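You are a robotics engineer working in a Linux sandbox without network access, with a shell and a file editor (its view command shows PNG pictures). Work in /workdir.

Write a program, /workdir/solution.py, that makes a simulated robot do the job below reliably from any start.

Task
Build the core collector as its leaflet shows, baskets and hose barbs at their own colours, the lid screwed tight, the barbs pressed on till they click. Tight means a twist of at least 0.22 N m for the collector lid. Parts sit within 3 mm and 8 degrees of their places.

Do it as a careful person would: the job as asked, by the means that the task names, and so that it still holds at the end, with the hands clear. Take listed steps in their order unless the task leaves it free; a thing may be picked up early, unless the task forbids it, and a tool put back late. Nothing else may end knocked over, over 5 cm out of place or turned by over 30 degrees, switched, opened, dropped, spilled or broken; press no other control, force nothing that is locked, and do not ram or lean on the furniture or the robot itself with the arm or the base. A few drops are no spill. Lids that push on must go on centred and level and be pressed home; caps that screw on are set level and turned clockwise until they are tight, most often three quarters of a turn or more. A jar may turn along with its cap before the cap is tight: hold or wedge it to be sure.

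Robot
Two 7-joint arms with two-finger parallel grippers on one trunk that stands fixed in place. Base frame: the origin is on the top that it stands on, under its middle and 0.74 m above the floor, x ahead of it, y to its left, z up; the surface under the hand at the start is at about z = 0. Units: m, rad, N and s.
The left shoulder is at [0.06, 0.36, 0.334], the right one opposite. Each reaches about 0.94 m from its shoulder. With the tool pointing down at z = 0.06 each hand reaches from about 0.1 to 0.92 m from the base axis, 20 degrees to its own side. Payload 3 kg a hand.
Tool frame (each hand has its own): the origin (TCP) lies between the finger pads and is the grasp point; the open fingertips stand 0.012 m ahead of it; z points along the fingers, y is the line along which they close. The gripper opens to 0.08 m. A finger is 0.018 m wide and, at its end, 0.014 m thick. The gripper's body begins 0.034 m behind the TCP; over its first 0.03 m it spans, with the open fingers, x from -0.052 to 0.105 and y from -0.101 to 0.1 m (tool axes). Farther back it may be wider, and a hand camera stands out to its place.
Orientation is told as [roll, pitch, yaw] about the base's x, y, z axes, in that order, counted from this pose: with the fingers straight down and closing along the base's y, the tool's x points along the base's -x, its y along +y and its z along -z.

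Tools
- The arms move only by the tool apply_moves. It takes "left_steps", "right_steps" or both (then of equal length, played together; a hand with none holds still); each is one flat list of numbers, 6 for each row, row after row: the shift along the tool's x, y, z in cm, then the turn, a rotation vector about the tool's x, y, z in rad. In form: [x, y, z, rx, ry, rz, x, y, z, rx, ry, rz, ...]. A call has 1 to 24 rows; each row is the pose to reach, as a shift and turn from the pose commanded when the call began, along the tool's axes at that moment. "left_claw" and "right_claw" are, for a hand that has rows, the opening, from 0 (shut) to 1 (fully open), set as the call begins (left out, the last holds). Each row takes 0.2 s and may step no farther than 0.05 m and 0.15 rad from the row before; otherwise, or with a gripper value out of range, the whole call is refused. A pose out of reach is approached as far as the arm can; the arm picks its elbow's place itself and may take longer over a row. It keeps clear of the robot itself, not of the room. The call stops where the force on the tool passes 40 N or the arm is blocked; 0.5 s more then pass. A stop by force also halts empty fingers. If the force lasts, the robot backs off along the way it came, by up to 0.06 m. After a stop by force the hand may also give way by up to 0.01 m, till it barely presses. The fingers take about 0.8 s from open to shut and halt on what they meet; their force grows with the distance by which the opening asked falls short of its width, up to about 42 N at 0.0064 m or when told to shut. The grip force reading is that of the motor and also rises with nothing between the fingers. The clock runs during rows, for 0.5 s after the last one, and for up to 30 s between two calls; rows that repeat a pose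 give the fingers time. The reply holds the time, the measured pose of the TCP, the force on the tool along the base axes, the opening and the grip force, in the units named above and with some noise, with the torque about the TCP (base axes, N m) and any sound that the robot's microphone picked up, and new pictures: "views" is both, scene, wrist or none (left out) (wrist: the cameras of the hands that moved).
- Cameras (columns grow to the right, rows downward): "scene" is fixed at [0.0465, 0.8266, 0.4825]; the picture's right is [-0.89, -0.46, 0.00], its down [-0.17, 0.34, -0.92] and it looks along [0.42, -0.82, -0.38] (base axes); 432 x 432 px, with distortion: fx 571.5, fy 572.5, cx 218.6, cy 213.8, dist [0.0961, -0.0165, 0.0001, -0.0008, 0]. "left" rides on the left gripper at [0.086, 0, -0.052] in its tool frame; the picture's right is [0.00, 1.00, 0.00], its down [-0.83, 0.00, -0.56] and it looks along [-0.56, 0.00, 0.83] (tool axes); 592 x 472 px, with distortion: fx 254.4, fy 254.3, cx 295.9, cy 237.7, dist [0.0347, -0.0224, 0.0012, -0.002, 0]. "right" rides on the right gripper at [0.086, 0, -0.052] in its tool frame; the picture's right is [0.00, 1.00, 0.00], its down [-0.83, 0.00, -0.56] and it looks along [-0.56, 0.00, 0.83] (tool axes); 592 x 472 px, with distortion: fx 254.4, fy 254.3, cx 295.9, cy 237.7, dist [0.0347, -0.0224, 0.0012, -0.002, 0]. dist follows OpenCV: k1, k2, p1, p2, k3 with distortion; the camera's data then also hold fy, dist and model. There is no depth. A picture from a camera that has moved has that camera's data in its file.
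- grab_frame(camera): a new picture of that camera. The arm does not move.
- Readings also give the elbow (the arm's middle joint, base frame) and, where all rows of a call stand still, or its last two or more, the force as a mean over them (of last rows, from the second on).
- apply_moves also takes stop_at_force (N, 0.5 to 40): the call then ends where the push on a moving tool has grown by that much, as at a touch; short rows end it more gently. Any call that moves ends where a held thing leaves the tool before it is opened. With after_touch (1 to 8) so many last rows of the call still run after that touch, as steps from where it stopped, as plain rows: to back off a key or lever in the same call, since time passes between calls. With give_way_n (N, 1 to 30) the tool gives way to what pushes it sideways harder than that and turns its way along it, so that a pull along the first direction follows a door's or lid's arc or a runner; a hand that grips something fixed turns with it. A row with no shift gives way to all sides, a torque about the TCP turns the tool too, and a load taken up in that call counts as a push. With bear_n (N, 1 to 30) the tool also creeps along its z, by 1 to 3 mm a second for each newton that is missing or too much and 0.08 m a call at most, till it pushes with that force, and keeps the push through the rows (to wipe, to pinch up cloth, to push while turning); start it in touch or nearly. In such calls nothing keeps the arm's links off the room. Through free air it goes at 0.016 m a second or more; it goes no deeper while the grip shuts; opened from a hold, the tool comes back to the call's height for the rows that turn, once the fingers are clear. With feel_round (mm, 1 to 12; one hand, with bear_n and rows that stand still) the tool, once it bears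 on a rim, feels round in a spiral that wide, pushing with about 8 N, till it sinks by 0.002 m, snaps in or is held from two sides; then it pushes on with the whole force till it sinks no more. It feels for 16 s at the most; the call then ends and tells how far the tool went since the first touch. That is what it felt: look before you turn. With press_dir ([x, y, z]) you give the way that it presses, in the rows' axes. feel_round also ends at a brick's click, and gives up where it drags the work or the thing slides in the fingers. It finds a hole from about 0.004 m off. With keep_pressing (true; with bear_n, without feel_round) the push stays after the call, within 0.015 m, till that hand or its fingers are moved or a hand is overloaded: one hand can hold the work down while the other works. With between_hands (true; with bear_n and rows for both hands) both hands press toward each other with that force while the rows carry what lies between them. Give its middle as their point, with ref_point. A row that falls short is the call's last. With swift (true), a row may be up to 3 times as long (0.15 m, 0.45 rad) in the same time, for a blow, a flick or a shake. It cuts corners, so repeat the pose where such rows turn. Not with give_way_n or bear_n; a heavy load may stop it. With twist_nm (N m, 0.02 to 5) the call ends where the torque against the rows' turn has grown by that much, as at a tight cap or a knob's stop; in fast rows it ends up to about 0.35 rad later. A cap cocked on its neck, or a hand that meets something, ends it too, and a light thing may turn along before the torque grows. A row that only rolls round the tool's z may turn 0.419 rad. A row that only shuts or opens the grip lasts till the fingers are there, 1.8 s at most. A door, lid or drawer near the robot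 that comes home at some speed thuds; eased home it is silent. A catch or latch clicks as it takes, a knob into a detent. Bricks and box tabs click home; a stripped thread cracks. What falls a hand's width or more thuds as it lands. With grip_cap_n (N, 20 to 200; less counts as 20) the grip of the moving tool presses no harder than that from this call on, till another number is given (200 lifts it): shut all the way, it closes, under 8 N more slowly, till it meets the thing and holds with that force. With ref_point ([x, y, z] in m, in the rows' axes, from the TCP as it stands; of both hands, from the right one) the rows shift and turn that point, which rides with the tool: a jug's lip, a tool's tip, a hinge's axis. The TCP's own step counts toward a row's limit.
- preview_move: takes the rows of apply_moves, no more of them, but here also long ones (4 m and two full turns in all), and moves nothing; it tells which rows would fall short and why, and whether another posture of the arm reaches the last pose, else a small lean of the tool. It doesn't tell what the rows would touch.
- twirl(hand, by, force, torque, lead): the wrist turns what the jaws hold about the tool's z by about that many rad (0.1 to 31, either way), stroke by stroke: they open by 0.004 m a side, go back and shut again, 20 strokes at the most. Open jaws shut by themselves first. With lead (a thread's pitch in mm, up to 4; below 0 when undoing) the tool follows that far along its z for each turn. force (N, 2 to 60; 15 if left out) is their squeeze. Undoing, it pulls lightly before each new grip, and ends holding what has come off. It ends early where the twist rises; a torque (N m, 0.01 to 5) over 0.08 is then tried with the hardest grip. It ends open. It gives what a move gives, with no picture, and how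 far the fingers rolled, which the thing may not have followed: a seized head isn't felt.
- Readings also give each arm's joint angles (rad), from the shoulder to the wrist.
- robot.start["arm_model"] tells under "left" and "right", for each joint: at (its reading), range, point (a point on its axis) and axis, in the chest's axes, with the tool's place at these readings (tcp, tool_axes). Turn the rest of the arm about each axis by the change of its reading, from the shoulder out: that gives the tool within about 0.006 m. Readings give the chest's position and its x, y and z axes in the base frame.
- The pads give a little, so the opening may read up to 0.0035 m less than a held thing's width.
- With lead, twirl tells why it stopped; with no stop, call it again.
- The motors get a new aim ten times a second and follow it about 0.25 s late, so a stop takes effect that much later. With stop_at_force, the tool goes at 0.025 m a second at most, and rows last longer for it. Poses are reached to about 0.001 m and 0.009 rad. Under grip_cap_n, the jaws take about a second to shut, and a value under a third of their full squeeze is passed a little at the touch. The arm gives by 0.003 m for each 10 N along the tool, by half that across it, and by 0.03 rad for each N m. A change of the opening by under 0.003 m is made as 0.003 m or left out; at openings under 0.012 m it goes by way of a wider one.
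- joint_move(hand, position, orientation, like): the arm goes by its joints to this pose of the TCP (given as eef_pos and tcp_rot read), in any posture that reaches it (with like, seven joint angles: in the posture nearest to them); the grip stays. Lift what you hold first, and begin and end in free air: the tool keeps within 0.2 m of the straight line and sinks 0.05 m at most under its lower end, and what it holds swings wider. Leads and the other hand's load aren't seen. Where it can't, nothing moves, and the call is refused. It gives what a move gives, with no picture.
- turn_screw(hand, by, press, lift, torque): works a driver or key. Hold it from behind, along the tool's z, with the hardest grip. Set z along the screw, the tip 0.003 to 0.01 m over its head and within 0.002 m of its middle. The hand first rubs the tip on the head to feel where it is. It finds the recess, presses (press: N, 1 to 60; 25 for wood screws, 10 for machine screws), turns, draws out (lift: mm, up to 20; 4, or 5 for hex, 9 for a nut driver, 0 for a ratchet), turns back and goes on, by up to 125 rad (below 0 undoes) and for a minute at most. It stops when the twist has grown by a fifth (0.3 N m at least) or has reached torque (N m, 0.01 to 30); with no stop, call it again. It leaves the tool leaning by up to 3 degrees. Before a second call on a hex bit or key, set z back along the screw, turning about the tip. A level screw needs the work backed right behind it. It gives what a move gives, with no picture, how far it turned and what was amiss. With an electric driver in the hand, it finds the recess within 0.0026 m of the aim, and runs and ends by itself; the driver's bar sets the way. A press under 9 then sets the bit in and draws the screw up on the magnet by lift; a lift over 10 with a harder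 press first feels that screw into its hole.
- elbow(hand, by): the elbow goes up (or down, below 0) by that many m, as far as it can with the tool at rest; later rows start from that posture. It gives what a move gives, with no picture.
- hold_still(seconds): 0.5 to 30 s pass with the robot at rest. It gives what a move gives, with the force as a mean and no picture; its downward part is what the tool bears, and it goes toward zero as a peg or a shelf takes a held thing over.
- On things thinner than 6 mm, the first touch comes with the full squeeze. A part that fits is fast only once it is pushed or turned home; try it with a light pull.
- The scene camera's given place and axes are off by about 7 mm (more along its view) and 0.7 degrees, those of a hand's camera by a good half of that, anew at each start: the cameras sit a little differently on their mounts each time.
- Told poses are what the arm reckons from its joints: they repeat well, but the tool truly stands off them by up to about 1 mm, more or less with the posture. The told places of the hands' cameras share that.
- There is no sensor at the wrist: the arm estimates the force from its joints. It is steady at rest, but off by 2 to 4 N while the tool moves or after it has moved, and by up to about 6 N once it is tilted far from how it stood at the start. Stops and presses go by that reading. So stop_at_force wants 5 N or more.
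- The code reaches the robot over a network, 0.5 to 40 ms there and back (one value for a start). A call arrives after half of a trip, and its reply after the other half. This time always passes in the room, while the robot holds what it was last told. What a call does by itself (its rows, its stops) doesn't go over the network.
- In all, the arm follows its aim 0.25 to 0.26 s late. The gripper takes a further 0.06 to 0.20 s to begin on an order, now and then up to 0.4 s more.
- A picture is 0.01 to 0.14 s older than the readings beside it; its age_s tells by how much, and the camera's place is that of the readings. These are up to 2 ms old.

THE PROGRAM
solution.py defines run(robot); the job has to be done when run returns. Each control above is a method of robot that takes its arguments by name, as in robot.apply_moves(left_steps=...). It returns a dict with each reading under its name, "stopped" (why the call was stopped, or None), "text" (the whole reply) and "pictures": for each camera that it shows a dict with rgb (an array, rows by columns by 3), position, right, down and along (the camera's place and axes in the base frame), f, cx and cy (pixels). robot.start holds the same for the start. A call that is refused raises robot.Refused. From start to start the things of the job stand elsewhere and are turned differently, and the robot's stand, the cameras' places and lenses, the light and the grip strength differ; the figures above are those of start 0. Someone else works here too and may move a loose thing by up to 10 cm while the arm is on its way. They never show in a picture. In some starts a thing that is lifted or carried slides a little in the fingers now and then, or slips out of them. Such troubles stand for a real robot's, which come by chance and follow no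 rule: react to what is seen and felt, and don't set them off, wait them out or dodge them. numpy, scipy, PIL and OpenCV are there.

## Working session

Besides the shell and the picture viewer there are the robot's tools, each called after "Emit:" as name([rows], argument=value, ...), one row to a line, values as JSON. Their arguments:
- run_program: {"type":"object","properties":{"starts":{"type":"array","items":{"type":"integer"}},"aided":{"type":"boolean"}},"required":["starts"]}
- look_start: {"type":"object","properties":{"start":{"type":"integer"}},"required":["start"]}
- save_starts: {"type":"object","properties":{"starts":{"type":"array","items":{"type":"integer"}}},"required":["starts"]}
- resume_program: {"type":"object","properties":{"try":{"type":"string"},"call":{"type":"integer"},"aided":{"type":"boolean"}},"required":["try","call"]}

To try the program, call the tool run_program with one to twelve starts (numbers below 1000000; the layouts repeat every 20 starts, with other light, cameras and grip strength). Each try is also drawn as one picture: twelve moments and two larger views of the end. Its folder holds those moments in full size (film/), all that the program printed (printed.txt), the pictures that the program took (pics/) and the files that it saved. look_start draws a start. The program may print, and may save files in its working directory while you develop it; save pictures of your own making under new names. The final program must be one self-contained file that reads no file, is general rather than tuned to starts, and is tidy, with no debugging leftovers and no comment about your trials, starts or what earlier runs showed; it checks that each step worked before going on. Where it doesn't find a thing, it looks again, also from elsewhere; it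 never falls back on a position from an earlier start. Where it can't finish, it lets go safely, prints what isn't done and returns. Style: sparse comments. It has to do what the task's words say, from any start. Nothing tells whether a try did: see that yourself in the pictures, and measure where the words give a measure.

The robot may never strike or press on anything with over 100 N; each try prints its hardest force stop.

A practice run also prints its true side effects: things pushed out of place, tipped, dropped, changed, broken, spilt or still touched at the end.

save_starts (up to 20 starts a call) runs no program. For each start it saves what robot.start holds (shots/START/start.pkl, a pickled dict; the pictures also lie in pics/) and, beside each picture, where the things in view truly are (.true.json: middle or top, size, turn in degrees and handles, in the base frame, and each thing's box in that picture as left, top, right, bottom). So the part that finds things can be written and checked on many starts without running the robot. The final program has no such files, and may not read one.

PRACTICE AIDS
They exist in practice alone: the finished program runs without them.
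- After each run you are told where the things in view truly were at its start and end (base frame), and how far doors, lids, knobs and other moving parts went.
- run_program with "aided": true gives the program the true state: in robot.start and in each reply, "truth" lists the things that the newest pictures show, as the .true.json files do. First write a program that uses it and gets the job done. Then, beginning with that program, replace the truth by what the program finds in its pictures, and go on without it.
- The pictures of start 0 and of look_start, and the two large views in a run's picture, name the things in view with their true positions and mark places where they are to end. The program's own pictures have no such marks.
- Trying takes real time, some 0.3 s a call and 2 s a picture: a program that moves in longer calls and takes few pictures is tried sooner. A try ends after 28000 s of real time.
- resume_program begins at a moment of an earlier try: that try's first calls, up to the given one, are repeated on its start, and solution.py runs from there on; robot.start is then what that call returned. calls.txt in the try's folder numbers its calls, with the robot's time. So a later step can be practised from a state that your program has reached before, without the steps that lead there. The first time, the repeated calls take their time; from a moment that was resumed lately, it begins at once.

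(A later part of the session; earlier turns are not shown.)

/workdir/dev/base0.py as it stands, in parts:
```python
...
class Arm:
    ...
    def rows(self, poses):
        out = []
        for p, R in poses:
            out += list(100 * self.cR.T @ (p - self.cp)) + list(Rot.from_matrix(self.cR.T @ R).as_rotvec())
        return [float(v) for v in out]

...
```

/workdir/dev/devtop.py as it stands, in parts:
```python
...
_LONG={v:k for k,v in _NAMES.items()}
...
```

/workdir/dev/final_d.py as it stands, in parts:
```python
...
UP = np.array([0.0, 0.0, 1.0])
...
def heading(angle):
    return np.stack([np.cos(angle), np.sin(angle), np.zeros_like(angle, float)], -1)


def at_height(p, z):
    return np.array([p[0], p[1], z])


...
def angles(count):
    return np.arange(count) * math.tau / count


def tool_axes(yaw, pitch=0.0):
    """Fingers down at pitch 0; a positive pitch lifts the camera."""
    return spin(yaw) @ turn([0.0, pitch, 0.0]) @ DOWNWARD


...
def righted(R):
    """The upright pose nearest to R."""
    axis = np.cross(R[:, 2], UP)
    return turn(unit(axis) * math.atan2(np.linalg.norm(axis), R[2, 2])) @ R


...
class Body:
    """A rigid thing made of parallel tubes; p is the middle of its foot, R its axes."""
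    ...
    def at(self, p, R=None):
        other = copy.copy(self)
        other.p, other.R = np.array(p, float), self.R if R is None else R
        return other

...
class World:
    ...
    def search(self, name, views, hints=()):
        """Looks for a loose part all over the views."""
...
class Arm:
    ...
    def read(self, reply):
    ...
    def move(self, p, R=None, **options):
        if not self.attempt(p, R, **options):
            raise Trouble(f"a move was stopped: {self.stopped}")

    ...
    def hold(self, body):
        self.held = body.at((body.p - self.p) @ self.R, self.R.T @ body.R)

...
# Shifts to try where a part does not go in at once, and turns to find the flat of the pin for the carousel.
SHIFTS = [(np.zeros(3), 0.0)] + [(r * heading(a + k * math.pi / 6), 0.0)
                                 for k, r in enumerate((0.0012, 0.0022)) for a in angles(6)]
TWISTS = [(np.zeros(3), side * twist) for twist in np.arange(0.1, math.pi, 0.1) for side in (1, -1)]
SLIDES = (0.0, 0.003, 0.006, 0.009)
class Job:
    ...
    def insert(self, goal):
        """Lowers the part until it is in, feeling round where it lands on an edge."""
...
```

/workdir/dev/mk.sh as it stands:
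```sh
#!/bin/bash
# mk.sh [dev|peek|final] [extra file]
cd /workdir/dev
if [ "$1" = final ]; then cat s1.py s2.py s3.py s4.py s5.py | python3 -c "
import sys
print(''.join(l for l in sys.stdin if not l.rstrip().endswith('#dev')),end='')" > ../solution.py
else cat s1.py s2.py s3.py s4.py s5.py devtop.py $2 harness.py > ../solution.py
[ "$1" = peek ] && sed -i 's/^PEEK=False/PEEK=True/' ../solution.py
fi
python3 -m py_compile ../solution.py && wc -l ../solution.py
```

Emit:
resume_program(try="065_start48160", call=435, aided=true)

```text
start 48160: the program ran to its end; ended at 652 s after 1 calls; force stops 0; side effects: core probe is still touched; picture: runs/067_start48160/film.png
truly, at the start (base frame, m): sieve disc middle [0.255, 0.175, 0.019], turned 149.0 degrees; basket carousel middle [0.42, 0.304, 0.018], turned -71.0 degrees; red core basket middle [0.39, -0.02, 0.031], turned -90.0 degrees; orange core basket middle [0.43, 0.125, 0.031], turned -114.0 degrees; yellow core basket middle [0.347, -0.115, 0.031], turned -74.0 degrees; green core basket middle [0.39, 0.06, 0.031], turned -90.0 degrees; blue core basket middle [0.39, -0.06, 0.031], turned -90.0 degrees; purple core basket middle [0.39, 0.02, 0.031], turned -90.0 degrees; seal ring middle [0.265, -0.205, 0.012], turned -90.0 degrees; collector lid middle [0.434, -0.242, 0.035], turned -94.0 degrees; vacuum hose barb middle [0.455, 0.057, 0.017], turned 159.0 degrees; probe hose barb middle [0.466, -0.05, 0.017], turned -19.0 degrees; yellow sorting bin middle [0.6, 0.395, 0.028], turned -90.0 degrees; core collector leaflet middle [0.62, 0.0, 0.133], turned -90.0 degrees; grey sorting bin middle [0.6, -0.395, 0.028], turned -90.0 degrees; blue sorting bin middle [0.6,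 0.55, 0.028], turned -90.0 degrees
truly, at the end (base frame, m): basket carousel middle [0.27, 0.0, 0.054], turned -91.0 degrees; red core basket middle [0.27, -0.036, 0.047], turned -90.0 degrees; orange core basket middle [0.301, -0.018, 0.047], turned -115.0 degrees; yellow core basket middle [0.302, 0.018, 0.047], turned -73.0 degrees; green core basket middle [0.27, 0.036, 0.047], turned -90.0 degrees; blue core basket middle [0.239, 0.019, 0.047], turned -90.0 degrees; purple core basket middle [0.239, -0.017, 0.047], turned -135.0 degrees; seal ring middle [0.27, -0.001, 0.042], turned -91.0 degrees; collector lid middle [0.27, 0.0, 0.073], turned -90.0 degrees; vacuum hose barb middle [0.454, 0.055, 0.016], turned -113.0 degrees; probe hose barb middle [0.27, 0.046, 0.108], turned -29.0 degrees; collector cup middle [0.27, 0.0, 0.038], turned -90.0 degrees; core collector board middle [0.345, 0.0, 0.009], turned -90.0 degrees; core collector leaflet middle [0.62, 0.0, 0.133], turned -90.0 degrees; teal sorting bin middle [0.6, -0.55, 0.028], turned -90.0 degrees
t: 652.4
left_eef_pos: [0.2699, 0.0449, 0.1083]
left_tcp_rot: [0.007, 0.007, -1.569]
left_ft_force: [0.6, -1.2, -0.6]
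left_moment: [0.03, -0.08, 0.28]
left_width: 0.0158
left_grasp_force: 38.3
left_joint angles: [-0.703, -0.052, 1.721, 2.791, 0.122, 0.347, -0.667]
left_elbow: [0.091, 0.279, 0.649]
right_eef_pos: [0.3299, -0.6999, 0.3197]
right_tcp_rot: [0.002, 0.0, -0.902]
right_ft_force: [-0.6, 1.3, 0.7]
right_moment: [-0.12, -0.05, -0.01]
right_width: 0.0257
right_grasp_force: 0.0
right_joint angles: [-0.991, -0.328, 0.086, 2.456, 0.035, 1.014, -0.026]
right_elbow: [0.0532, -0.3361, 0.66]
left joints allow a turn about the tool's z of: [2.967, -3.491]
chest position: [0.0002, 0.0, 0.3341]
chest axes: [[1.0, 0.0, 0.0], [0.0, 1.0, 0.0], [0.0, 0.0, 1.0]]
stopped in row 4 (left hand): the force on the tool changed by as much as was asked; the commanded pose now lies on the row's line, as f
lid ([0.27, 0.0, 0.073], -90.0, 0)
cup ([0.27, 0.0, 0.038], -90.0, 0)
green barb ([0.27, 0.046, 0.108], -29.0, 1)
```

```bash
cd /workdir/dev; cat > x12.py <<'EOF'

def run(robot):
    import re
    job = Job(robot); arm = job.arm = job.arms[0]
    print(robot.start['text'][900:1400])
    body = Body('green barb', arm.p - 0.017 * UP)
    arm.hold(body)
    goal = body.at(at_height(body.p, 0.082), righted(body.R))
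    arm.held = arm.held.at([0, 0, 0.017], tool_axes(-math.pi / 2).T)
    goal = Body('green barb', [arm.p[0], arm.p[1], 0.082])
    arm.move(arm.p + 0.005 * UP, step=0.002)
    try:
        job.insert(goal)
        print('in')
    except Trouble as e:
        print(e)
    for l in robot.lines:
        if 'apply_moves' in l:
            m = re.search(r"^(\d+) t(\S+) .*rows(\d+) (\{.*?\}) p(\[.*?\]) r(\[.*?\]) F(\[.*?\]).* q(\[.*?\])", l)
            if m and int(m[1]) < 34: print(m[1], m[3], m[4].replace("'stop_at_force'", 's'), m[5], m[6], m[7], m[8])
        elif '>' in l[:8] and 'stopped' in l: print(l[:110])
        elif '# sunk' in l: print(l[:170])
EOF
./mk.sh peek x12.py
```

```text
1654 ../solution.py
```

Emit:
resume_program(try="065_start48160", call=435, aided=true)

```text
start 48160: the program ran to its end; ended at 660 s after 8 calls; force stops 0; side effects: core probe is still touched; picture: runs/068_start48160/film.png
truly, at the start (base frame, m): sieve disc middle [0.255, 0.175, 0.019], turned 149.0 degrees; basket carousel middle [0.42, 0.304, 0.018], turned -71.0 degrees; red core basket middle [0.39, -0.02, 0.031], turned -90.0 degrees; orange core basket middle [0.43, 0.125, 0.031], turned -114.0 degrees; yellow core basket middle [0.347, -0.115, 0.031], turned -74.0 degrees; green core basket middle [0.39, 0.06, 0.031], turned -90.0 degrees; blue core basket middle [0.39, -0.06, 0.031], turned -90.0 degrees; purple core basket middle [0.39, 0.02, 0.031], turned -90.0 degrees; seal ring middle [0.265, -0.205, 0.012], turned -90.0 degrees; collector lid middle [0.434, -0.242, 0.035], turned -94.0 degrees; vacuum hose barb middle [0.455, 0.057, 0.017], turned 159.0 degrees; probe hose barb middle [0.466, -0.05, 0.017], turned -19.0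 degrees; yellow sorting bin middle [0.6, 0.395, 0.028], turned -90.0 degrees; core collector leaflet middle [0.62, 0.0, 0.133], turned -90.0 degrees; grey sorting bin middle [0.6, -0.395, 0.028], turned -90.0 degrees; blue sorting bin middle [0.6, 0.55, 0.028], turned -90.0 degrees
truly, at the end (base frame, m): basket carousel middle [0.27, 0.0, 0.054], turned -91.0 degrees; red core basket middle [0.27, -0.036, 0.047], turned -90.0 degrees; orange core basket middle [0.301, -0.018, 0.047], turned -115.0 degrees; yellow core basket middle [0.302, 0.018, 0.047], turned -73.0 degrees; green core basket middle [0.27, 0.036, 0.047], turned -90.0 degrees; blue core basket middle [0.239, 0.019, 0.047], turned -90.0 degrees; purple core basket middle [0.239, -0.017, 0.047], turned -135.0 degrees; seal ring middle [0.27, -0.001, 0.042], turned -91.0 degrees; collector lid middle [0.27, 0.0, 0.073], turned -90.0 degrees; vacuum hose barb middle [0.454, 0.055, 0.016], turned -113.0 degrees; probe hose barb middle [0.27, 0.045, 0.1], turned -29.0 degrees; collector cup middle [0.27, 0.0, 0.038], turned -90.0 degrees; core collector board middle [0.345, 0.0, 0.009], turned -90.0 degrees; core collector leaflet middle [0.62, 0.0, 0.133], turned -90.0 degrees; teal sorting bin middle [0.6, -0.55, 0.028], turned -90.0 degrees
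ar along as the tool got
in
1 3 {} [0.2706, 0.0453, 0.1134] [0.0, 0.01, -1.569] [-0.7, -0.8, -0.5] [-0.4, -0.1, 1.4, 2.8, 0.2, 0.4, -0.7]
2 1 {s: 8} [0.2687, 0.0449, 0.1144] [0.004, -0.002, -1.578] [-0.5, -0.1, -0.5] [-0.4, -0.1, 1.4, 2.8, 0.2, 0.4, -0.8]
3 1 {s: 8} [0.2701, 0.0454, 0.1134] [0.003, -0.002, -1.569] [-1.0, -0.4, -0.3] [-0.4, -0.1, 1.4, 2.8, 0.2, 0.4, -0.7]
4 2 {s: 8} [0.2707, 0.0447, 0.1112] [-0.009, -0.003, -1.569] [0.5, -0.8, 0.7] [-0.5, -0.0, 1.5, 2.8, 0.1, 0.4, -0.7]
6 9 {s: 12} [0.2699, 0.0444, 0.0999] [-0.002, 0.007, -1.571] [-1.6, 2.5, 4.2] [-0.3, 0.1, 1.2, 2.8, -0.3, 0.3, -0.3]
      > left joints allow a turn about the tool's z of: [3.84, -2.443] | stopped in row 9 (left hand): the for
7 2 {s: 12} [0.2699, 0.0445, 0.0998] [0.002, -0.005, -1.571] [-1.1, 2.8, 4.3] [-0.3, 0.1, 1.2, 2.8, -0.3, 0.3, -0.4]
      > left joints allow a turn about the tool's z of: [3.84, -2.443] | stopped in row 2 (left hand): the for
   # sunk green barb(269.9,44.4,82.8 t0 |e -0.1,-0.5,-0.7 T1) [-1.1,2.8,4.3]
```

```bash
cd /workdir/dev; cat > x12.py <<'EOF'

def run(robot):
    s = robot.start
    print([l for l in s['text'].splitlines() if not l.startswith(('right_', 'chest'))])
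    robot.grab_frame(camera='left')
    for n in ('lid', 'cup', 'green barb'):
        t = robot.T.get(_LONG[n]); print(n, t and (t['centre'], t['yaw'], t['tilt']))
EOF
./mk.sh peek x12.py
```

```text
1639 ../solution.py
```

Emit:
resume_program(try="065_start48160", call=492, aided=true)

```text
start 48160: the program ran to its end; ended at 708 s after 1 calls; force stops 1, the hardest at 49 N; side effects: core probe is still touched; picture: runs/069_start48160/film.png
truly, at the start (base frame, m): sieve disc middle [0.255, 0.175, 0.019], turned 149.0 degrees; basket carousel middle [0.42, 0.304, 0.018], turned -71.0 degrees; red core basket middle [0.39, -0.02, 0.031], turned -90.0 degrees; orange core basket middle [0.43, 0.125, 0.031], turned -114.0 degrees; yellow core basket middle [0.347, -0.115, 0.031], turned -74.0 degrees; green core basket middle [0.39, 0.06, 0.031], turned -90.0 degrees; blue core basket middle [0.39, -0.06, 0.031], turned -90.0 degrees; purple core basket middle [0.39, 0.02, 0.031], turned -90.0 degrees; seal ring middle [0.265, -0.205, 0.012], turned -90.0 degrees; collector lid middle [0.434, -0.242, 0.035], turned -94.0 degrees; vacuum hose barb middle [0.455, 0.057, 0.017], turned 159.0 degrees; probe hose barb middle [0.466, -0.05, 0.017], turned -19.0 degrees; yellow sorting bin middle [0.6, 0.395, 0.028], turned -90.0 degrees; core collector leaflet middle [0.62, 0.0, 0.133], turned -90.0 degrees; grey sorting bin middle [0.6, -0.395, 0.028], turned -90.0 degrees; blue sorting bin middle [0.6, 0.55, 0.028], turned -90.0 degrees
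truly, at the end (base frame, m): basket carousel middle [0.27, 0.0, 0.054], turned -91.0 degrees; red core basket middle [0.27, -0.036, 0.047], turned -90.0 degrees; orange core basket middle [0.301, -0.018, 0.047], turned -115.0 degrees; yellow core basket middle [0.302, 0.018, 0.047], turned -73.0 degrees; green core basket middle [0.27, 0.036, 0.047], turned -90.0 degrees; blue core basket middle [0.239, 0.019, 0.047], turned -90.0 degrees; purple core basket middle [0.239, -0.017, 0.047], turned -135.0 degrees; seal ring middle [0.27, -0.001, 0.042], turned -91.0 degrees; collector lid middle [0.27, 0.0, 0.073], turned -90.0 degrees; vacuum hose barb middle [0.454, 0.055, 0.016], turned -113.0 degrees; probe hose barb middle [0.271, 0.044, 0.116], turned -21.0 degrees; collector cup middle [0.27, 0.0, 0.038], turned -90.0 degrees; core collector board middle [0.345, 0.0, 0.009], turned -90.0 degrees; core collector leaflet middle [0.62, 0.0, 0.133], turned -90.0 degrees; teal sorting bin middle [0.6, -0.55, 0.028], turned -90.0 degrees
['t: 708.1', 'left_eef_pos: [0.2708, 0.0429, 0.1132]', 'left_tcp_rot: [0.005, 0.002, -1.572]', 'left_ft_force: [-0.5, -0.5, 0.6]', 'left_moment: [-0.03, -0.24, 0.3]', 'left_width: 0.0156', 'left_grasp_force: 38.3', 'left_joint angles: [-0.419, -0.04, 1.429, 2.789, 0.099, 0.36, -0.656]', 'left_elbow: [0.092, 0.285, 0.65]', "left joints allow a turn about the tool's z of: [2.967, -3.491]", 'stops so far: 1, the hardest at 49 N']
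lid ([0.27, 0.0, 0.073], -90.0, 0)
cup ([0.27, 0.0, 0.038], -90.0, 0)
green barb ([0.271, 0.044, 0.116], -21.0, 15)
```

Emit:
resume_program(try="065_start48160", call=500, aided=true)

```text
start 48160: the program ran to its end; ended at 717 s after 1 calls; force stops 1, the hardest at 51 N; side effects: core probe is still touched; picture: runs/070_start48160/film.png
truly, at the start (base frame, m): sieve disc middle [0.255, 0.175, 0.019], turned 149.0 degrees; basket carousel middle [0.42, 0.304, 0.018], turned -71.0 degrees; red core basket middle [0.39, -0.02, 0.031], turned -90.0 degrees; orange core basket middle [0.43, 0.125, 0.031], turned -114.0 degrees; yellow core basket middle [0.347, -0.115, 0.031], turned -74.0 degrees; green core basket middle [0.39, 0.06, 0.031], turned -90.0 degrees; blue core basket middle [0.39, -0.06, 0.031], turned -90.0 degrees; purple core basket middle [0.39, 0.02, 0.031], turned -90.0 degrees; seal ring middle [0.265, -0.205, 0.012], turned -90.0 degrees; collector lid middle [0.434, -0.242, 0.035], turned -94.0 degrees; vacuum hose barb middle [0.455, 0.057, 0.017], turned 159.0 degrees; probe hose barb middle [0.466, -0.05, 0.017], turned -19.0 degrees; yellow sorting bin middle [0.6, 0.395, 0.028], turned -90.0 degrees; core collector leaflet middle [0.62, 0.0, 0.133], turned -90.0 degrees; grey sorting bin middle [0.6, -0.395, 0.028], turned -90.0 degrees; blue sorting bin middle [0.6, 0.55, 0.028], turned -90.0 degrees
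truly, at the end (base frame, m): basket carousel middle [0.27, 0.0, 0.054], turned -91.0 degrees; red core basket middle [0.27, -0.036, 0.047], turned -90.0 degrees; orange core basket middle [0.301, -0.018, 0.047], turned -115.0 degrees; purple core basket middle [0.239, -0.017, 0.047], turned -135.0 degrees; seal ring middle [0.27, -0.001, 0.042], turned -91.0 degrees; collector lid middle [0.27, 0.0, 0.073], turned -90.0 degrees; vacuum hose barb middle [0.454, 0.055, 0.016], turned -113.0 degrees; probe hose barb middle [0.282, -0.19, 0.153], turned -21.0 degrees; collector cup middle [0.27, 0.0, 0.038], turned -90.0 degrees; core collector board middle [0.345, 0.0, 0.009], turned -90.0 degrees; core collector leaflet middle [0.62, 0.0, 0.133], turned -90.0 degrees; grey sorting bin middle [0.6, -0.395, 0.028], turned -90.0 degrees; teal sorting bin middle [0.6, -0.55, 0.028], turned -90.0 degrees
['t: 716.9', 'left_eef_pos: [0.282, -0.191, 0.1493]', 'left_tcp_rot: [0.0, 0.004, -1.572]', 'left_ft_force: [0.0, -0.5, 0.1]', 'left_moment: [0.05, -0.2, 0.36]', 'left_width: 0.0156', 'left_grasp_force: 38.3', 'left_joint angles: [-1.117, -0.588, 2.262, 2.019, 0.618, 0.827, -0.787]', 'left_elbow: [0.021, 0.135, 0.568]', "left joints allow a turn about the tool's z of: [3.142, -0.698]", 'stops so far: 2, the hardest at 51 N']
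lid ([0.27, 0.0, 0.073], -90.0, 0)
cup ([0.27, 0.0, 0.038], -90.0, 0)
green barb ([0.282, -0.19, 0.153], -21.0, 15)
```

```bash
cd /workdir/dev; mkdir -p bak9; cp s?.py bak9/; python3 - <<'EOF'
s = open('s5.py').read()
old = """SHIFTS = [(np.zeros(3), 0.0)] + [(r * heading(a + k * math.pi / 6), 0.0)
                                 for k, r in enumerate((0.0012, 0.0022)) for a in angles(6)]
"""
new = """# The unshifted aim comes more than once, as the tool of a folded arm wanders a little.
SHIFTS = [(r * heading(a + offset), 0.0) for r, count, offset in
          ((0.0, 2, 0.0), (0.0012, 6, 0.0), (0.0, 1, 0.0), (0.0022, 6, math.pi / 6)) for a in angles(count)]
"""
assert old in s
open('s5.py', 'w').write(s.replace(old, new))
EOF
./mk.sh final; cp ../solution.py final_e.py; diff final_d.py final_e.py; cd ..; python3 -c "
import solution as s
print(len(s.SHIFTS)); print([(v*1e3).round(1).tolist() for v,t in s.SHIFTS])"; awk 'length>120' solution.py | wc -l; grep -n '#dev\|note(\|peek\|tag(' solution.py | wc -l
```

```text
1536 ../solution.py
1065,1066c1065,1067
< SHIFTS = [(np.zeros(3), 0.0)] + [(r * heading(a + k * math.pi / 6), 0.0)
<                                  for k, r in enumerate((0.0012, 0.0022)) for a in angles(6)]
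---
> # The unshifted aim comes more than once, as the tool of a folded arm wanders a little.
> SHIFTS = [(r * heading(a + offset), 0.0) for r, count, offset in
>           ((0.0, 2, 0.0), (0.0012, 6, 0.0), (0.0, 1, 0.0), (0.0022, 6, math.pi / 6)) for a in angles(count)]
15
[[0.0, 0.0, 0.0], [-0.0, 0.0, 0.0], [1.2, 0.0, 0.0], [0.6, 1.0, 0.0], [-0.6, 1.0, 0.0], [-1.2, 0.0, 0.0], [-0.6, -1.0, 0.0], [0.6, -1.0, 0.0], [0.0, 0.0, 0.0], [1.9, 1.1, 0.0], [0.0, 2.2, 0.0], [-1.9, 1.1, 0.0], [-1.9, -1.1, 0.0], [-0.0, -2.2, 0.0], [1.9, -1.1, 0.0]]
0
0
```

Emit:
run_program(starts=[52000,53021,54043,55064,56087,57108,58130,59152,60173,61197,62219,63226])

```text
start 52000: the program ran to its end; ended at 905 s after 586 calls; force stops 0; side effects: none; picture: runs/071_start52000/film.png
truly, at the start (base frame, m): sieve disc middle [0.255, 0.175, 0.019], turned 149.0 degrees; basket carousel middle [0.42, 0.304, 0.018], turned -71.0 degrees; red core basket middle [0.39, -0.02, 0.031], turned -90.0 degrees; orange core basket middle [0.43, 0.125, 0.031], turned -114.0 degrees; yellow core basket middle [0.347, -0.115, 0.031], turned -74.0 degrees; green core basket middle [0.39, 0.06, 0.031], turned -90.0 degrees; blue core basket middle [0.39, -0.06, 0.031], turned -90.0 degrees; purple core basket middle [0.39, 0.02, 0.031], turned -90.0 degrees; seal ring middle [0.265, -0.205, 0.012], turned -90.0 degrees; collector lid middle [0.434, -0.242, 0.035], turned -94.0 degrees; vacuum hose barb middle [0.455, 0.057, 0.017], turned 159.0 degrees; probe hose barb middle [0.466, -0.05, 0.017], turned -19.0 degrees; yellow sorting bin middle [0.6, 0.395, 0.028], turned -90.0 degrees; grey sorting bin middle [0.6, -0.395, 0.028], turned -90.0 degrees; core collector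 leaflet middle [0.62, 0.0, 0.133], turned -90.0 degrees; blue sorting bin middle [0.6, 0.55, 0.028], turned -90.0 degrees
truly, at the end (base frame, m): sieve disc middle [0.27, 0.0, 0.031], turned 158.0 degrees; basket carousel middle [0.27, 0.0, 0.054], turned -90.0 degrees; orange core basket middle [0.301, -0.018, 0.047], turned -115.0 degrees; yellow core basket middle [0.302, 0.017, 0.047], turned -73.0 degrees; green core basket middle [0.27, 0.035, 0.047], turned -135.0 degrees; blue core basket middle [0.239, 0.018, 0.047], turned -89.0 degrees; purple core basket middle [0.239, -0.018, 0.047], turned -135.0 degrees; seal ring middle [0.27, 0.0, 0.042], turned -90.0 degrees; collector lid middle [0.27, 0.0, 0.073], turned -92.0 degrees; vacuum hose barb middle [0.268, -0.046, 0.099], turned -61.0 degrees; probe hose barb middle [0.271, 0.046, 0.099], turned -31.0 degrees; collector cup middle [0.27, 0.0, 0.038], turned -90.0 degrees; core collector board middle [0.345, 0.0, 0.009], turned -90.0 degrees; core collector leaflet middle [0.62, 0.0, 0.133], turned -90.0 degrees; teal sorting bin middle [0.6, -0.55, 0.028], turned -90.0 degrees
ring: the fingers did not close on it.
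The collector is built.

start 53021: the program ran to its end; ended at 687 s after 472 calls; force stops 0; side effects: none; picture: runs/071_start53021/film.png
truly, at the start (base frame, m): sieve disc middle [0.242, 0.153, 0.019], turned 157.0 degrees; basket carousel middle [0.407, 0.237, 0.02], turned -82.0 degrees; red core basket middle [0.39, -0.02, 0.031], turned -90.0 degrees; orange core basket middle [0.422, 0.107, 0.031], turned 47.0 degrees; yellow core basket middle [0.433, -0.114, 0.031], turned -132.0 degrees; green core basket middle [0.39, 0.06, 0.031], turned -90.0 degrees; blue core basket middle [0.39, -0.06, 0.031], turned -90.0 degrees; purple core basket middle [0.39, 0.02, 0.031], turned -90.0 degrees; seal ring middle [0.265, -0.205, 0.012], turned -90.0 degrees; collector lid middle [0.425, -0.205, 0.035], turned -90.0 degrees; vacuum hose barb middle [0.45, 0.03, 0.025], turned -90.0 degrees; probe hose barb middle [0.45, -0.03, 0.025], turned -90.0 degrees; grey sorting bin middle [0.6, -0.395, 0.028], turned -90.0 degrees; yellow sorting bin middle [0.6, 0.395, 0.028], turned -90.0 degrees; core collector leaflet middle [0.62, 0.0, 0.133], turned -90.0 degrees; teal sorting bin middle [0.6, -0.55, 0.028], turned -90.0 degrees
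truly, at the end (base frame, m): sieve disc middle [0.27, 0.0, 0.031], turned 157.0 degrees; basket carousel middle [0.27, 0.0, 0.054], turned -90.0 degrees; red core basket middle [0.27, -0.036, 0.047], turned -90.0 degrees; orange core basket middle [0.301, -0.018, 0.047], turned 48.0 degrees; yellow core basket middle [0.301, 0.018, 0.047], turned -176.0 degrees; green core basket middle [0.27, 0.036, 0.047], turned -89.0 degrees; blue core basket middle [0.239, 0.018, 0.047], turned -90.0 degrees; purple core basket middle [0.239, -0.018, 0.047], turned -134.0 degrees; seal ring middle [0.27, 0.0, 0.042], turned -90.0 degrees; collector lid middle [0.27, 0.0, 0.073], turned -91.0 degrees; vacuum hose barb middle [0.269, -0.046, 0.099], turned -91.0 degrees; probe hose barb middle [0.271, 0.046, 0.099], turned -72.0 degrees; collector cup middle [0.27, 0.0, 0.038], turned -90.0 degrees; core collector board middle [0.345, 0.0, 0.009], turned -90.0 degrees; core collector leaflet middle [0.62, 0.0, 0.133], turned -90.0 degrees; blue sorting bin middle [0.6, 0.55, 0.028], turned -90.0 degrees
The collector is built.

start 54043: the program ran to its end; ended at 672 s after 464 calls; force stops 0; side effects: none; picture: runs/071_start54043/film.png
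truly, at the start (base frame, m): sieve disc middle [0.259, 0.178, 0.019], turned -66.0 degrees; basket carousel middle [0.415, 0.215, 0.02], turned -55.0 degrees; red core basket middle [0.39, -0.02, 0.031], turned -90.0 degrees; orange core basket middle [0.39, 0.1, 0.031], turned -90.0 degrees; yellow core basket middle [0.433, -0.105, 0.031], turned 97.0 degrees; green core basket middle [0.39, 0.06, 0.031], turned -90.0 degrees; blue core basket middle [0.39, -0.06, 0.031], turned -90.0 degrees; purple core basket middle [0.39, 0.02, 0.031], turned -90.0 degrees; seal ring middle [0.27, -0.168, 0.012], turned -102.0 degrees; collector lid middle [0.425, -0.205, 0.035], turned -90.0 degrees; vacuum hose barb middle [0.45, 0.03, 0.025], turned -90.0 degrees; probe hose barb middle [0.45, -0.03, 0.025], turned -90.0 degrees; yellow sorting bin middle [0.6, 0.395, 0.028], turned -90.0 degrees; grey sorting bin middle [0.6, -0.395, 0.028], turned -90.0 degrees; core collector leaflet middle [0.62, 0.0, 0.133], turned -90.0 degrees; blue sorting bin middle [0.6, 0.55, 0.028], turned -90.0 degrees
truly, at the end (base frame, m): sieve disc middle [0.27, 0.0, 0.031], turned -69.0 degrees; basket carousel middle [0.27, -0.001, 0.054], turned -92.0 degrees; red core basket middle [0.269, -0.036, 0.047], turned -90.0 degrees; orange core basket middle [0.301, -0.019, 0.047], turned -90.0 degrees; yellow core basket middle [0.302, 0.017, 0.047], turned 67.0 degrees; green core basket middle [0.271, 0.035, 0.047], turned -135.0 degrees; blue core basket middle [0.24, 0.018, 0.047], turned -90.0 degrees; purple core basket middle [0.239, -0.018, 0.047], turned -135.0 degrees; seal ring middle [0.27, -0.001, 0.042], turned -90.0 degrees; collector lid middle [0.27, 0.0, 0.073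], turned -91.0 degrees; vacuum hose barb middle [0.269, -0.046, 0.099], turned -91.0 degrees; probe hose barb middle [0.271, 0.046, 0.099], turned -90.0 degrees; collector cup middle [0.27, 0.0, 0.038], turned -90.0 degrees; core collector board middle [0.345, 0.0, 0.009], turned -90.0 degrees; core collector leaflet middle [0.62, 0.0, 0.133], turned -90.0 degrees; blue sorting bin middle [0.6, 0.55, 0.028], turned -90.0 degrees
The collector is built.

start 55064: the program ran to its end; ended at 781 s after 529 calls; force stops 0; side effects: none; picture: runs/071_start55064/film.png
truly, at the start (base frame, m): sieve disc middle [0.184, 0.257, 0.019], turned -179.0 degrees; basket carousel middle [0.415, 0.215, 0.02], turned -55.0 degrees; red core basket middle [0.39, -0.02, 0.031], turned -90.0 degrees; orange core basket middle [0.431, 0.113, 0.031], turned -54.0 degrees; yellow core basket middle [0.337, -0.105, 0.031], turned -106.0 degrees; green core basket middle [0.39, 0.06, 0.031], turned -90.0 degrees; blue core basket middle [0.39, -0.06, 0.031], turned -90.0 degrees; purple core basket middle [0.39, 0.02, 0.031], turned -90.0 degrees; seal ring middle [0.265, -0.205, 0.012], turned -90.0 degrees; collector lid middle [0.425, -0.205, 0.035], turned -90.0 degrees; vacuum hose barb middle [0.45, 0.03, 0.025], turned -90.0 degrees; probe hose barb middle [0.453, -0.005, 0.017], turned -43.0 degrees; yellow sorting bin middle [0.6, 0.395, 0.028], turned -90.0 degrees; core collector leaflet middle [0.62, 0.0, 0.133], turned -90.0 degrees; grey sorting bin middle [0.6, -0.395, 0.028], turned -90.0 degrees; blue sorting bin middle [0.6, 0.55, 0.028], turned -90.0 degrees
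truly, at the end (base frame, m): sieve disc middle [0.27, 0.0, 0.031], turned 171.0 degrees; basket carousel middle [0.27, 0.0, 0.054], turned -91.0 degrees; red core basket middle [0.269, -0.037, 0.047], turned -90.0 degrees; orange core basket middle [0.301, -0.018, 0.047], turned -55.0 degrees; yellow core basket middle [0.301, 0.018, 0.047], turned -106.0 degrees; green core basket middle [0.271, 0.036, 0.047], turned -45.0 degrees; blue core basket middle [0.239, 0.018, 0.047], turned -90.0 degrees; purple core basket middle [0.238, -0.018, 0.047], turned -135.0 degrees; seal ring middle [0.269, -0.001, 0.042], turned -91.0 degrees; collector lid middle [0.27, 0.0, 0.073], turned -92.0 degrees; vacuum hose barb middle [0.269, -0.046, 0.099], turned -90.0 degrees; probe hose barb middle [0.271, 0.046, 0.099], turned 65.0 degrees; collector cup middle [0.27, 0.0, 0.038], turned -90.0 degrees; core collector board middle [0.345, 0.0, 0.009], turned -90.0 degrees; core collector leaflet middle [0.62, 0.0, 0.133], turned -90.0 degrees; blue sorting bin middle [0.6, 0.55, 0.028], turned -90.0 degrees
red basket: the part has slipped out.
The collector is built.

start 56087: the program ran to its end; ended at 749 s after 503 calls; force stops 0; side effects: none; picture: runs/071_start56087/film.png
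truly, at the start (base frame, m): sieve disc middle [0.172, 0.229, 0.019], turned -5.0 degrees; basket carousel middle [0.364, 0.286, 0.02], turned 26.0 degrees; red core basket middle [0.34, -0.02, 0.031], turned -90.0 degrees; orange core basket middle [0.356, 0.17, 0.031], turned -157.0 degrees; yellow core basket middle [0.272, -0.113, 0.031], turned 127.0 degrees; green core basket middle [0.34, 0.06, 0.031], turned -90.0 degrees; blue core basket middle [0.34, -0.06, 0.031], turned -90.0 degrees; purple core basket middle [0.34, 0.02, 0.031], turned -90.0 degrees; seal ring middle [0.215, -0.205, 0.012], turned -90.0 degrees; collector lid middle [0.375, -0.205, 0.035], turned -90.0 degrees; vacuum hose barb middle [0.4, 0.03, 0.025], turned -90.0 degrees; probe hose barb middle [0.372, -0.046, 0.017], turned -163.0 degrees; core collector leaflet middle [0.57, 0.0, 0.133], turned -90.0 degrees; yellow sorting bin middle [0.55, 0.395, 0.028], turned -90.0 degrees; grey sorting bin middle [0.55, -0.395, 0.028], turned -90.0 degrees; blue sorting bin middle [0.55, 0.55, 0.028], turned -90.0 degrees
truly, at the end (base frame, m): sieve disc middle [0.219, 0.0, 0.031], turned 9.0 degrees; basket carousel middle [0.219, 0.0, 0.054], turned -91.0 degrees; red core basket middle [0.219, -0.036, 0.047], turned -90.0 degrees; orange core basket middle [0.251, -0.018, 0.047], turned -127.0 degrees; yellow core basket middle [0.251, 0.018, 0.047], turned 127.0 degrees; green core basket middle [0.22, 0.036, 0.047], turned -90.0 degrees; blue core basket middle [0.188, 0.018, 0.047], turned -105.0 degrees; purple core basket middle [0.188, -0.018, 0.047], turned -90.0 degrees; seal ring middle [0.22, -0.001, 0.042], turned -135.0 degrees; collector lid middle [0.22, 0.0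, 0.073], turned -91.0 degrees; vacuum hose barb middle [0.219, -0.046, 0.099], turned -91.0 degrees; probe hose barb middle [0.22, 0.046, 0.099], turned -32.0 degrees; collector cup middle [0.22, 0.0, 0.038], turned -90.0 degrees; core collector board middle [0.295, 0.0, 0.009], turned -90.0 degrees; core collector leaflet middle [0.57, 0.0, 0.133], turned -90.0 degrees; blue sorting bin middle [0.55, 0.55, 0.028], turned -90.0 degrees
The collector is built.

start 57108: the program ran to its end; ended at 929 s after 612 calls; force stops 0; side effects: none; picture: runs/071_start57108/film.png
truly, at the start (base frame, m): sieve disc middle [0.179, 0.163, 0.019], turned 92.0 degrees; basket carousel middle [0.402, 0.188, 0.02], turned -63.0 degrees; red core basket middle [0.39, -0.12, 0.031], turned -90.0 degrees; orange core basket middle [0.302, -0.003, 0.031], turned -163.0 degrees; yellow core basket middle [0.39, -0.2, 0.031], turned -90.0 degrees; green core basket middle [0.39, -0.04, 0.031], turned -90.0 degrees; blue core basket middle [0.39, -0.16, 0.031], turned -90.0 degrees; purple core basket middle [0.39, -0.08, 0.031], turned -90.0 degrees; seal ring middle [0.265, -0.305, 0.012], turned -90.0 degrees; collector lid middle [0.425, -0.305, 0.035], turned -90.0 degrees; vacuum hose barb middle [0.437, -0.043, 0.017], turned -172.0 degrees; probe hose barb middle [0.459, -0.122, 0.017], turned 136.0 degrees; core collector leaflet middle [0.622, -0.073, 0.133], turned -90.0 degrees; grey sorting bin middle [0.6, -0.495, 0.028], turned -90.0 degrees; teal sorting bin middle [0.6, -0.65, 0.028], turned -90.0 degrees; yellow sorting bin middle [0.6, 0.295, 0.028], turned -90.0 degrees
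truly, at the end (base frame, m): sieve disc middle [0.269, -0.099, 0.031], turned 159.0 degrees; basket carousel middle [0.27, -0.1, 0.054], turned -91.0 degrees; red core basket middle [0.27, -0.136, 0.047], turned -90.0 degrees; orange core basket middle [0.302, -0.118, 0.047], turned -148.0 degrees; yellow core basket middle [0.302, -0.082, 0.047], turned -121.0 degrees; green core basket middle [0.271, -0.064, 0.047], turned -45.0 degrees; blue core basket middle [0.24, -0.082, 0.047], turned -89.0 degrees; purple core basket middle [0.239, -0.118, 0.047], turned -135.0 degrees; seal ring middle [0.27, -0.1, 0.042], turned -89.0 degrees; collector lid middle [0.27, -0.1, 0.073], turned -90.0 degrees; vacuum hose barb middle [0.27, -0.146, 0.099], turned 29.0 degrees; probe hose barb middle [0.27, -0.054, 0.099], turned -104.0 degrees; collector cup middle [0.27, -0.1, 0.038], turned -90.0 degrees; core collector board middle [0.345, -0.1, 0.009], turned -90.0 degrees; core collector leaflet middle [0.622, -0.073, 0.133], turned -90.0 degrees; teal sorting bin middle [0.6, -0.65, 0.028], turned -90.0 degrees
sieve: the part has slipped out.
carousel: the part has slipped out.
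ring: the part has slipped out.
The collector is built.

start 58130: the program ran to its end; ended at 741 s after 502 calls; force stops 1, the hardest at 41 N; side effects: none; picture: runs/071_start58130/film.png
truly, at the start (base frame, m): basket carousel middle [0.415, 0.165, 0.02], turned -55.0 degrees; red core basket middle [0.39, -0.07, 0.031], turned -90.0 degrees; orange core basket middle [0.39, 0.05, 0.031], turned -90.0 degrees; yellow core basket middle [0.39, -0.15, 0.031], turned -90.0 degrees; green core basket middle [0.39, 0.01, 0.031], turned -90.0 degrees; blue core basket middle [0.362, -0.112, 0.031], turned 68.0 degrees; purple core basket middle [0.39, -0.03, 0.031], turned -90.0 degrees; seal ring middle [0.229, -0.244, 0.012], turned 0.0 degrees; collector lid middle [0.397, -0.266, 0.035], turned -99.0 degrees; vacuum hose barb middle [0.423, -0.046, 0.017], turned -175.0 degrees; probe hose barb middle [0.45, -0.08, 0.025], turned -90.0 degrees; core collector leaflet middle [0.62, -0.05, 0.133], turned -90.0 degrees; grey sorting bin middle [0.6, -0.445, 0.028], turned -90.0 degrees; yellow sorting bin middle [0.6, 0.345, 0.028], turned -90.0 degrees; teal sorting bin middle [0.6, -0.6, 0.028], turned -90.0 degrees
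truly, at the end (base frame, m): sieve disc middle [0.27, -0.05, 0.031], turned -123.0 degrees; basket carousel middle [0.27, -0.05, 0.054], turned -89.0 degrees; red core basket middle [0.271, -0.087, 0.047], turned -90.0 degrees; orange core basket middle [0.302, -0.068, 0.047], turned -90.0 degrees; yellow core basket middle [0.302, -0.032, 0.047], turned -45.0 degrees; green core basket middle [0.271, -0.015, 0.047], turned -91.0 degrees; blue core basket middle [0.239, -0.032, 0.047], turned 69.0 degrees; purple core basket middle [0.239, -0.068, 0.047], turned -90.0 degrees; seal ring middle [0.271, -0.05, 0.042], turned 15.0 degrees; collector lid middle [0.27, -0.05, 0.073], turned -91.0 degrees; vacuum hose barb middle [0.269, -0.096, 0.099], turned 60.0 degrees; probe hose barb middle [0.271, -0.004, 0.099], turned -90.0 degrees; collector cup middle [0.27, -0.05, 0.038], turned -90.0 degrees; core collector board middle [0.345, -0.05, 0.009], turned -90.0 degrees; core collector leaflet middle [0.62, -0.05, 0.133], turned -90.0 degrees; teal sorting bin middle [0.6, -0.6, 0.028], turned -90.0 degrees
The collector is built.

start 59152: the program ran to its end; ended at 762 s after 512 calls; force stops 0; side effects: none; picture: runs/071_start59152/film.png
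truly, at the start (base frame, m): sieve disc middle [0.241, 0.225, 0.019], turned -48.0 degrees; basket carousel middle [0.421, 0.165, 0.02], turned 10.0 degrees; red core basket middle [0.39, -0.02, 0.031], turned -90.0 degrees; orange core basket middle [0.333, 0.117, 0.031], turned 137.0 degrees; yellow core basket middle [0.363, -0.102, 0.031], turned 144.0 degrees; green core basket middle [0.39, 0.06, 0.031], turned -90.0 degrees; blue core basket middle [0.429, -0.085, 0.031], turned -26.0 degrees; purple core basket middle [0.39, 0.02, 0.031], turned -90.0 degrees; seal ring middle [0.265, -0.205, 0.012], turned -90.0 degrees; collector lid middle [0.427, -0.225, 0.035], turned -176.0 degrees; vacuum hose barb middle [0.45, 0.003, 0.017], turned -113.0 degrees; probe hose barb middle [0.45, -0.03, 0.025], turned -90.0 degrees; core collector leaflet middle [0.62, 0.0, 0.133], turned -90.0 degrees; yellow sorting bin middle [0.6, 0.395, 0.028], turned -90.0 degrees; grey sorting bin middle [0.6, -0.395, 0.028], turned -90.0 degrees; core collector board middle [0.345, 0.0, 0.009], turned -90.0 degrees
truly, at the end (base frame, m): sieve disc middle [0.269, 0.0, 0.031], turned -37.0 degrees; basket carousel middle [0.269, 0.0, 0.054], turned -90.0 degrees; red core basket middle [0.269, -0.035, 0.047], turned -91.0 degrees; orange core basket middle [0.3, -0.018, 0.047], turned 136.0 degrees; yellow core basket middle [0.301, 0.018, 0.047], turned 144.0 degrees; green core basket middle [0.269, 0.036, 0.047], turned -91.0 degrees; blue core basket middle [0.238, 0.019, 0.047], turned -27.0 degrees; purple core basket middle [0.238, -0.017, 0.047], turned -136.0 degrees; seal ring middle [0.27, 0.0, 0.042], turned -106.0 degrees; collector lid middle [0.269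, 0.0, 0.073], turned -91.0 degrees; vacuum hose barb middle [0.268, -0.046, 0.099], turned 60.0 degrees; probe hose barb middle [0.27, 0.046, 0.099], turned -90.0 degrees; collector cup middle [0.269, 0.0, 0.038], turned -91.0 degrees; core collector board middle [0.345, 0.0, 0.009], turned -90.0 degrees; core collector leaflet middle [0.62, 0.0, 0.133], turned -90.0 degrees; blue sorting bin middle [0.6, 0.55, 0.028], turned -90.0 degrees
The collector is built.

start 60173: the program ran to its end; ended at 738 s after 512 calls; force stops 0; side effects: none; picture: runs/071_start60173/film.png
truly, at the start (base frame, m): basket carousel middle [0.426, 0.17, 0.02], turned 174.0 degrees; red core basket middle [0.39, -0.12, 0.031], turned -90.0 degrees; orange core basket middle [0.326, 0.003, 0.031], turned -158.0 degrees; yellow core basket middle [0.327, -0.211, 0.031], turned -141.0 degrees; green core basket middle [0.39, -0.04, 0.031], turned -90.0 degrees; blue core basket middle [0.39, -0.16, 0.031], turned -90.0 degrees; purple core basket middle [0.419, -0.079, 0.031], turned -44.0 degrees; seal ring middle [0.251, -0.319, 0.012], turned -72.0 degrees; collector lid middle [0.425, -0.305, 0.035], turned -90.0 degrees; vacuum hose barb middle [0.468, -0.101, 0.017], turned -74.0 degrees; probe hose barb middle [0.45, -0.13, 0.025], turned -90.0 degrees; core collector leaflet middle [0.62, -0.1, 0.133], turned -90.0 degrees; yellow sorting bin middle [0.6, 0.295, 0.028], turned -90.0 degrees; grey sorting bin middle [0.6, -0.495, 0.028], turned -90.0 degrees; core collector board middle [0.345, -0.1, 0.009], turned -90.0 degrees; collector cup middle [0.27, -0.1, 0.038], turned -90.0 degrees
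truly, at the end (base frame, m): sieve disc middle [0.27, -0.1, 0.031], turned -68.0 degrees; basket carousel middle [0.269, -0.1, 0.054], turned -91.0 degrees; red core basket middle [0.268, -0.137, 0.047], turned -90.0 degrees; orange core basket middle [0.3, -0.119, 0.047], turned -144.0 degrees; yellow core basket middle [0.301, -0.083, 0.047], turned -141.0 degrees; green core basket middle [0.269, -0.064, 0.047], turned -64.0 degrees; blue core basket middle [0.238, -0.082, 0.047], turned -90.0 degrees; purple core basket middle [0.238, -0.118, 0.047], turned -44.0 degrees; seal ring middle [0.27, -0.099, 0.042], turned -59.0 degrees; collector lid middle [0.27, -0.1, 0.073], turned -91.0 degrees; vacuum hose barb middle [0.269, -0.146, 0.099], turned 59.0 degrees; probe hose barb middle [0.27, -0.054, 0.099], turned -91.0 degrees; collector cup middle [0.27, -0.1, 0.038], turned -90.0 degrees; core collector board middle [0.345, -0.1, 0.009], turned -90.0 degrees; core collector leaflet middle [0.62, -0.1, 0.133], turned -90.0 degrees; teal sorting bin middle [0.6, -0.65, 0.028], turned -90.0 degrees
The collector is built.

start 61197: the program ran to its end; ended at 702 s after 480 calls; force stops 0; side effects: none; picture: runs/071_start61197/film.png
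truly, at the start (base frame, m): sieve disc middle [0.274, 0.413, 0.017], turned 2.0 degrees; basket carousel middle [0.425, 0.385, 0.02], turned 13.0 degrees; red core basket middle [0.39, 0.08, 0.031], turned -90.0 degrees; orange core basket middle [0.363, 0.249, 0.031], turned -40.0 degrees; yellow core basket middle [0.312, 0.003, 0.031], turned 145.0 degrees; green core basket middle [0.39, 0.16, 0.031], turned -90.0 degrees; blue core basket middle [0.425, 0.022, 0.031], turned -149.0 degrees; purple core basket middle [0.39, 0.12, 0.031], turned -90.0 degrees; seal ring middle [0.265, -0.105, 0.012], turned -90.0 degrees; collector lid middle [0.412, -0.166, 0.035], turned 92.0 degrees; vacuum hose barb middle [0.45, 0.13, 0.025], turned -90.0 degrees; probe hose barb middle [0.45, 0.07, 0.025], turned -90.0 degrees; core collector leaflet middle [0.62, 0.1, 0.133], turned -90.0 degrees; yellow sorting bin middle [0.6, 0.495, 0.028], turned -90.0 degrees; grey sorting bin middle [0.6, -0.295, 0.028], turned -90.0 degrees; blue sorting bin middle [0.6, 0.65, 0.028], turned -90.0 degrees
truly, at the end (base frame, m): sieve disc middle [0.27, 0.1, 0.031], turned -43.0 degrees; basket carousel middle [0.27, 0.101, 0.054], turned -89.0 degrees; red core basket middle [0.272, 0.064, 0.047], turned -89.0 degrees; orange core basket middle [0.302, 0.084, 0.047], turned -39.0 degrees; yellow core basket middle [0.301, 0.119, 0.047], turned 85.0 degrees; green core basket middle [0.269, 0.137, 0.047], turned -44.0 degrees; blue core basket middle [0.238, 0.118, 0.047], turned -149.0 degrees; purple core basket middle [0.239, 0.082, 0.047], turned -134.0 degrees; seal ring middle [0.27, 0.101, 0.042], turned -89.0 degrees; collector lid middle [0.27, 0.1, 0.073], turned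 -94.0 degrees; vacuum hose barb middle [0.267, 0.055, 0.099], turned -90.0 degrees; probe hose barb middle [0.273, 0.146, 0.099], turned -73.0 degrees; collector cup middle [0.27, 0.1, 0.038], turned -90.0 degrees; core collector board middle [0.345, 0.1, 0.009], turned -90.0 degrees; core collector leaflet middle [0.62, 0.1, 0.133], turned -90.0 degrees; blue sorting bin middle [0.6, 0.65, 0.028], turned -90.0 degrees
The collector is built.

start 62219: the program ran to its end; ended at 745 s after 497 calls; force stops 0; side effects: none; picture: runs/071_start62219/film.png
truly, at the start (base frame, m): sieve disc middle [0.275, 0.249, 0.019], turned -99.0 degrees; basket carousel middle [0.429, 0.236, 0.02], turned -180.0 degrees; red core basket middle [0.39, -0.02, 0.031], turned -90.0 degrees; orange core basket middle [0.341, 0.151, 0.031], turned 106.0 degrees; yellow core basket middle [0.39, -0.1, 0.031], turned -90.0 degrees; green core basket middle [0.39, 0.06, 0.031], turned -90.0 degrees; blue core basket middle [0.39, -0.06, 0.031], turned -90.0 degrees; purple core basket middle [0.39, 0.02, 0.031], turned -90.0 degrees; seal ring middle [0.265, -0.205, 0.012], turned -90.0 degrees; collector lid middle [0.425, -0.205, 0.035], turned -90.0 degrees; vacuum hose barb middle [0.465, 0.047, 0.017], turned 173.0 degrees; probe hose barb middle [0.45, -0.03, 0.025], turned -90.0 degrees; grey sorting bin middle [0.6, -0.395, 0.028], turned -90.0 degrees; core collector leaflet middle [0.62, 0.0, 0.133], turned -90.0 degrees; yellow sorting bin middle [0.6, 0.395, 0.028], turned -90.0 degrees; teal sorting bin middle [0.6, -0.55, 0.028], turned -90.0 degrees
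truly, at the end (base frame, m): sieve disc middle [0.269, -0.001, 0.031], turned -99.0 degrees; basket carousel middle [0.269, 0.0, 0.054], turned -91.0 degrees; red core basket middle [0.269, -0.036, 0.047], turned -91.0 degrees; orange core basket middle [0.301, -0.018, 0.047], turned 105.0 degrees; yellow core basket middle [0.301, 0.018, 0.047], turned -120.0 degrees; green core basket middle [0.27, 0.036, 0.047], turned -90.0 degrees; blue core basket middle [0.239, 0.018, 0.047], turned -90.0 degrees; purple core basket middle [0.239, -0.017, 0.047], turned -136.0 degrees; seal ring middle [0.269, -0.002, 0.042], turned -92.0 degrees; collector lid middle [0.269, 0.0, 0.073], turned -91.0 degrees; vacuum hose barb middle [0.268, -0.046, 0.099], turned 29.0 degrees; probe hose barb middle [0.27, 0.046, 0.099], turned -76.0 degrees; collector cup middle [0.269, 0.0, 0.038], turned -90.0 degrees; core collector board middle [0.345, 0.0, 0.009], turned -90.0 degrees; core collector leaflet middle [0.62, 0.0, 0.133], turned -90.0 degrees; blue sorting bin middle [0.6, 0.55, 0.028], turned -90.0 degrees
The collector is built.

start 63226: the program ran to its end; ended at 850 s after 554 calls; force stops 0; side effects: none; picture: runs/071_start63226/film.png
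truly, at the start (base frame, m): sieve disc middle [0.231, 0.207, 0.019], turned -176.0 degrees; basket carousel middle [0.398, 0.275, 0.02], turned -162.0 degrees; red core basket middle [0.39, 0.03, 0.031], turned -90.0 degrees; orange core basket middle [0.351, 0.159, 0.031], turned 85.0 degrees; yellow core basket middle [0.283, -0.062, 0.031], turned -96.0 degrees; green core basket middle [0.39, 0.11, 0.031], turned -90.0 degrees; blue core basket middle [0.39, -0.01, 0.031], turned -90.0 degrees; purple core basket middle [0.39, 0.07, 0.031], turned -90.0 degrees; seal ring middle [0.25, -0.25, 0.011], turned 83.0 degrees; collector lid middle [0.425, -0.155, 0.035], turned -90.0 degrees; vacuum hose barb middle [0.455, 0.108, 0.017], turned 160.0 degrees; probe hose barb middle [0.431, 0.048, 0.017], turned 171.0 degrees; yellow sorting bin middle [0.6, 0.445, 0.028], turned -90.0 degrees; core collector leaflet middle [0.62, 0.05, 0.133], turned -90.0 degrees; grey sorting bin middle [0.6, -0.345, 0.028], turned -90.0 degrees; blue sorting bin middle [0.6, 0.6, 0.028], turned -90.0 degrees
truly, at the end (base frame, m): sieve disc middle [0.27, 0.05, 0.031], turned -176.0 degrees; basket carousel middle [0.27, 0.05, 0.054], turned -91.0 degrees; red core basket middle [0.27, 0.014, 0.047], turned -90.0 degrees; orange core basket middle [0.301, 0.031, 0.047], turned 86.0 degrees; yellow core basket middle [0.301, 0.068, 0.047], turned -100.0 degrees; green core basket middle [0.271, 0.086, 0.047], turned -120.0 degrees; blue core basket middle [0.239, 0.069, 0.047], turned -90.0 degrees; purple core basket middle [0.239, 0.033, 0.047], turned -90.0 degrees; seal ring middle [0.27, 0.05, 0.042], turned 79.0 degrees; collector lid middle [0.27, 0.05, 0.073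], turned -91.0 degrees; vacuum hose barb middle [0.269, 0.004, 0.099], turned 24.0 degrees; probe hose barb middle [0.271, 0.096, 0.099], turned -64.0 degrees; collector cup middle [0.27, 0.05, 0.038], turned -90.0 degrees; core collector board middle [0.345, 0.05, 0.009], turned -90.0 degrees; core collector leaflet middle [0.62, 0.05, 0.133], turned -90.0 degrees; blue sorting bin middle [0.6, 0.6, 0.028], turned -90.0 degrees
The collector is built.
```

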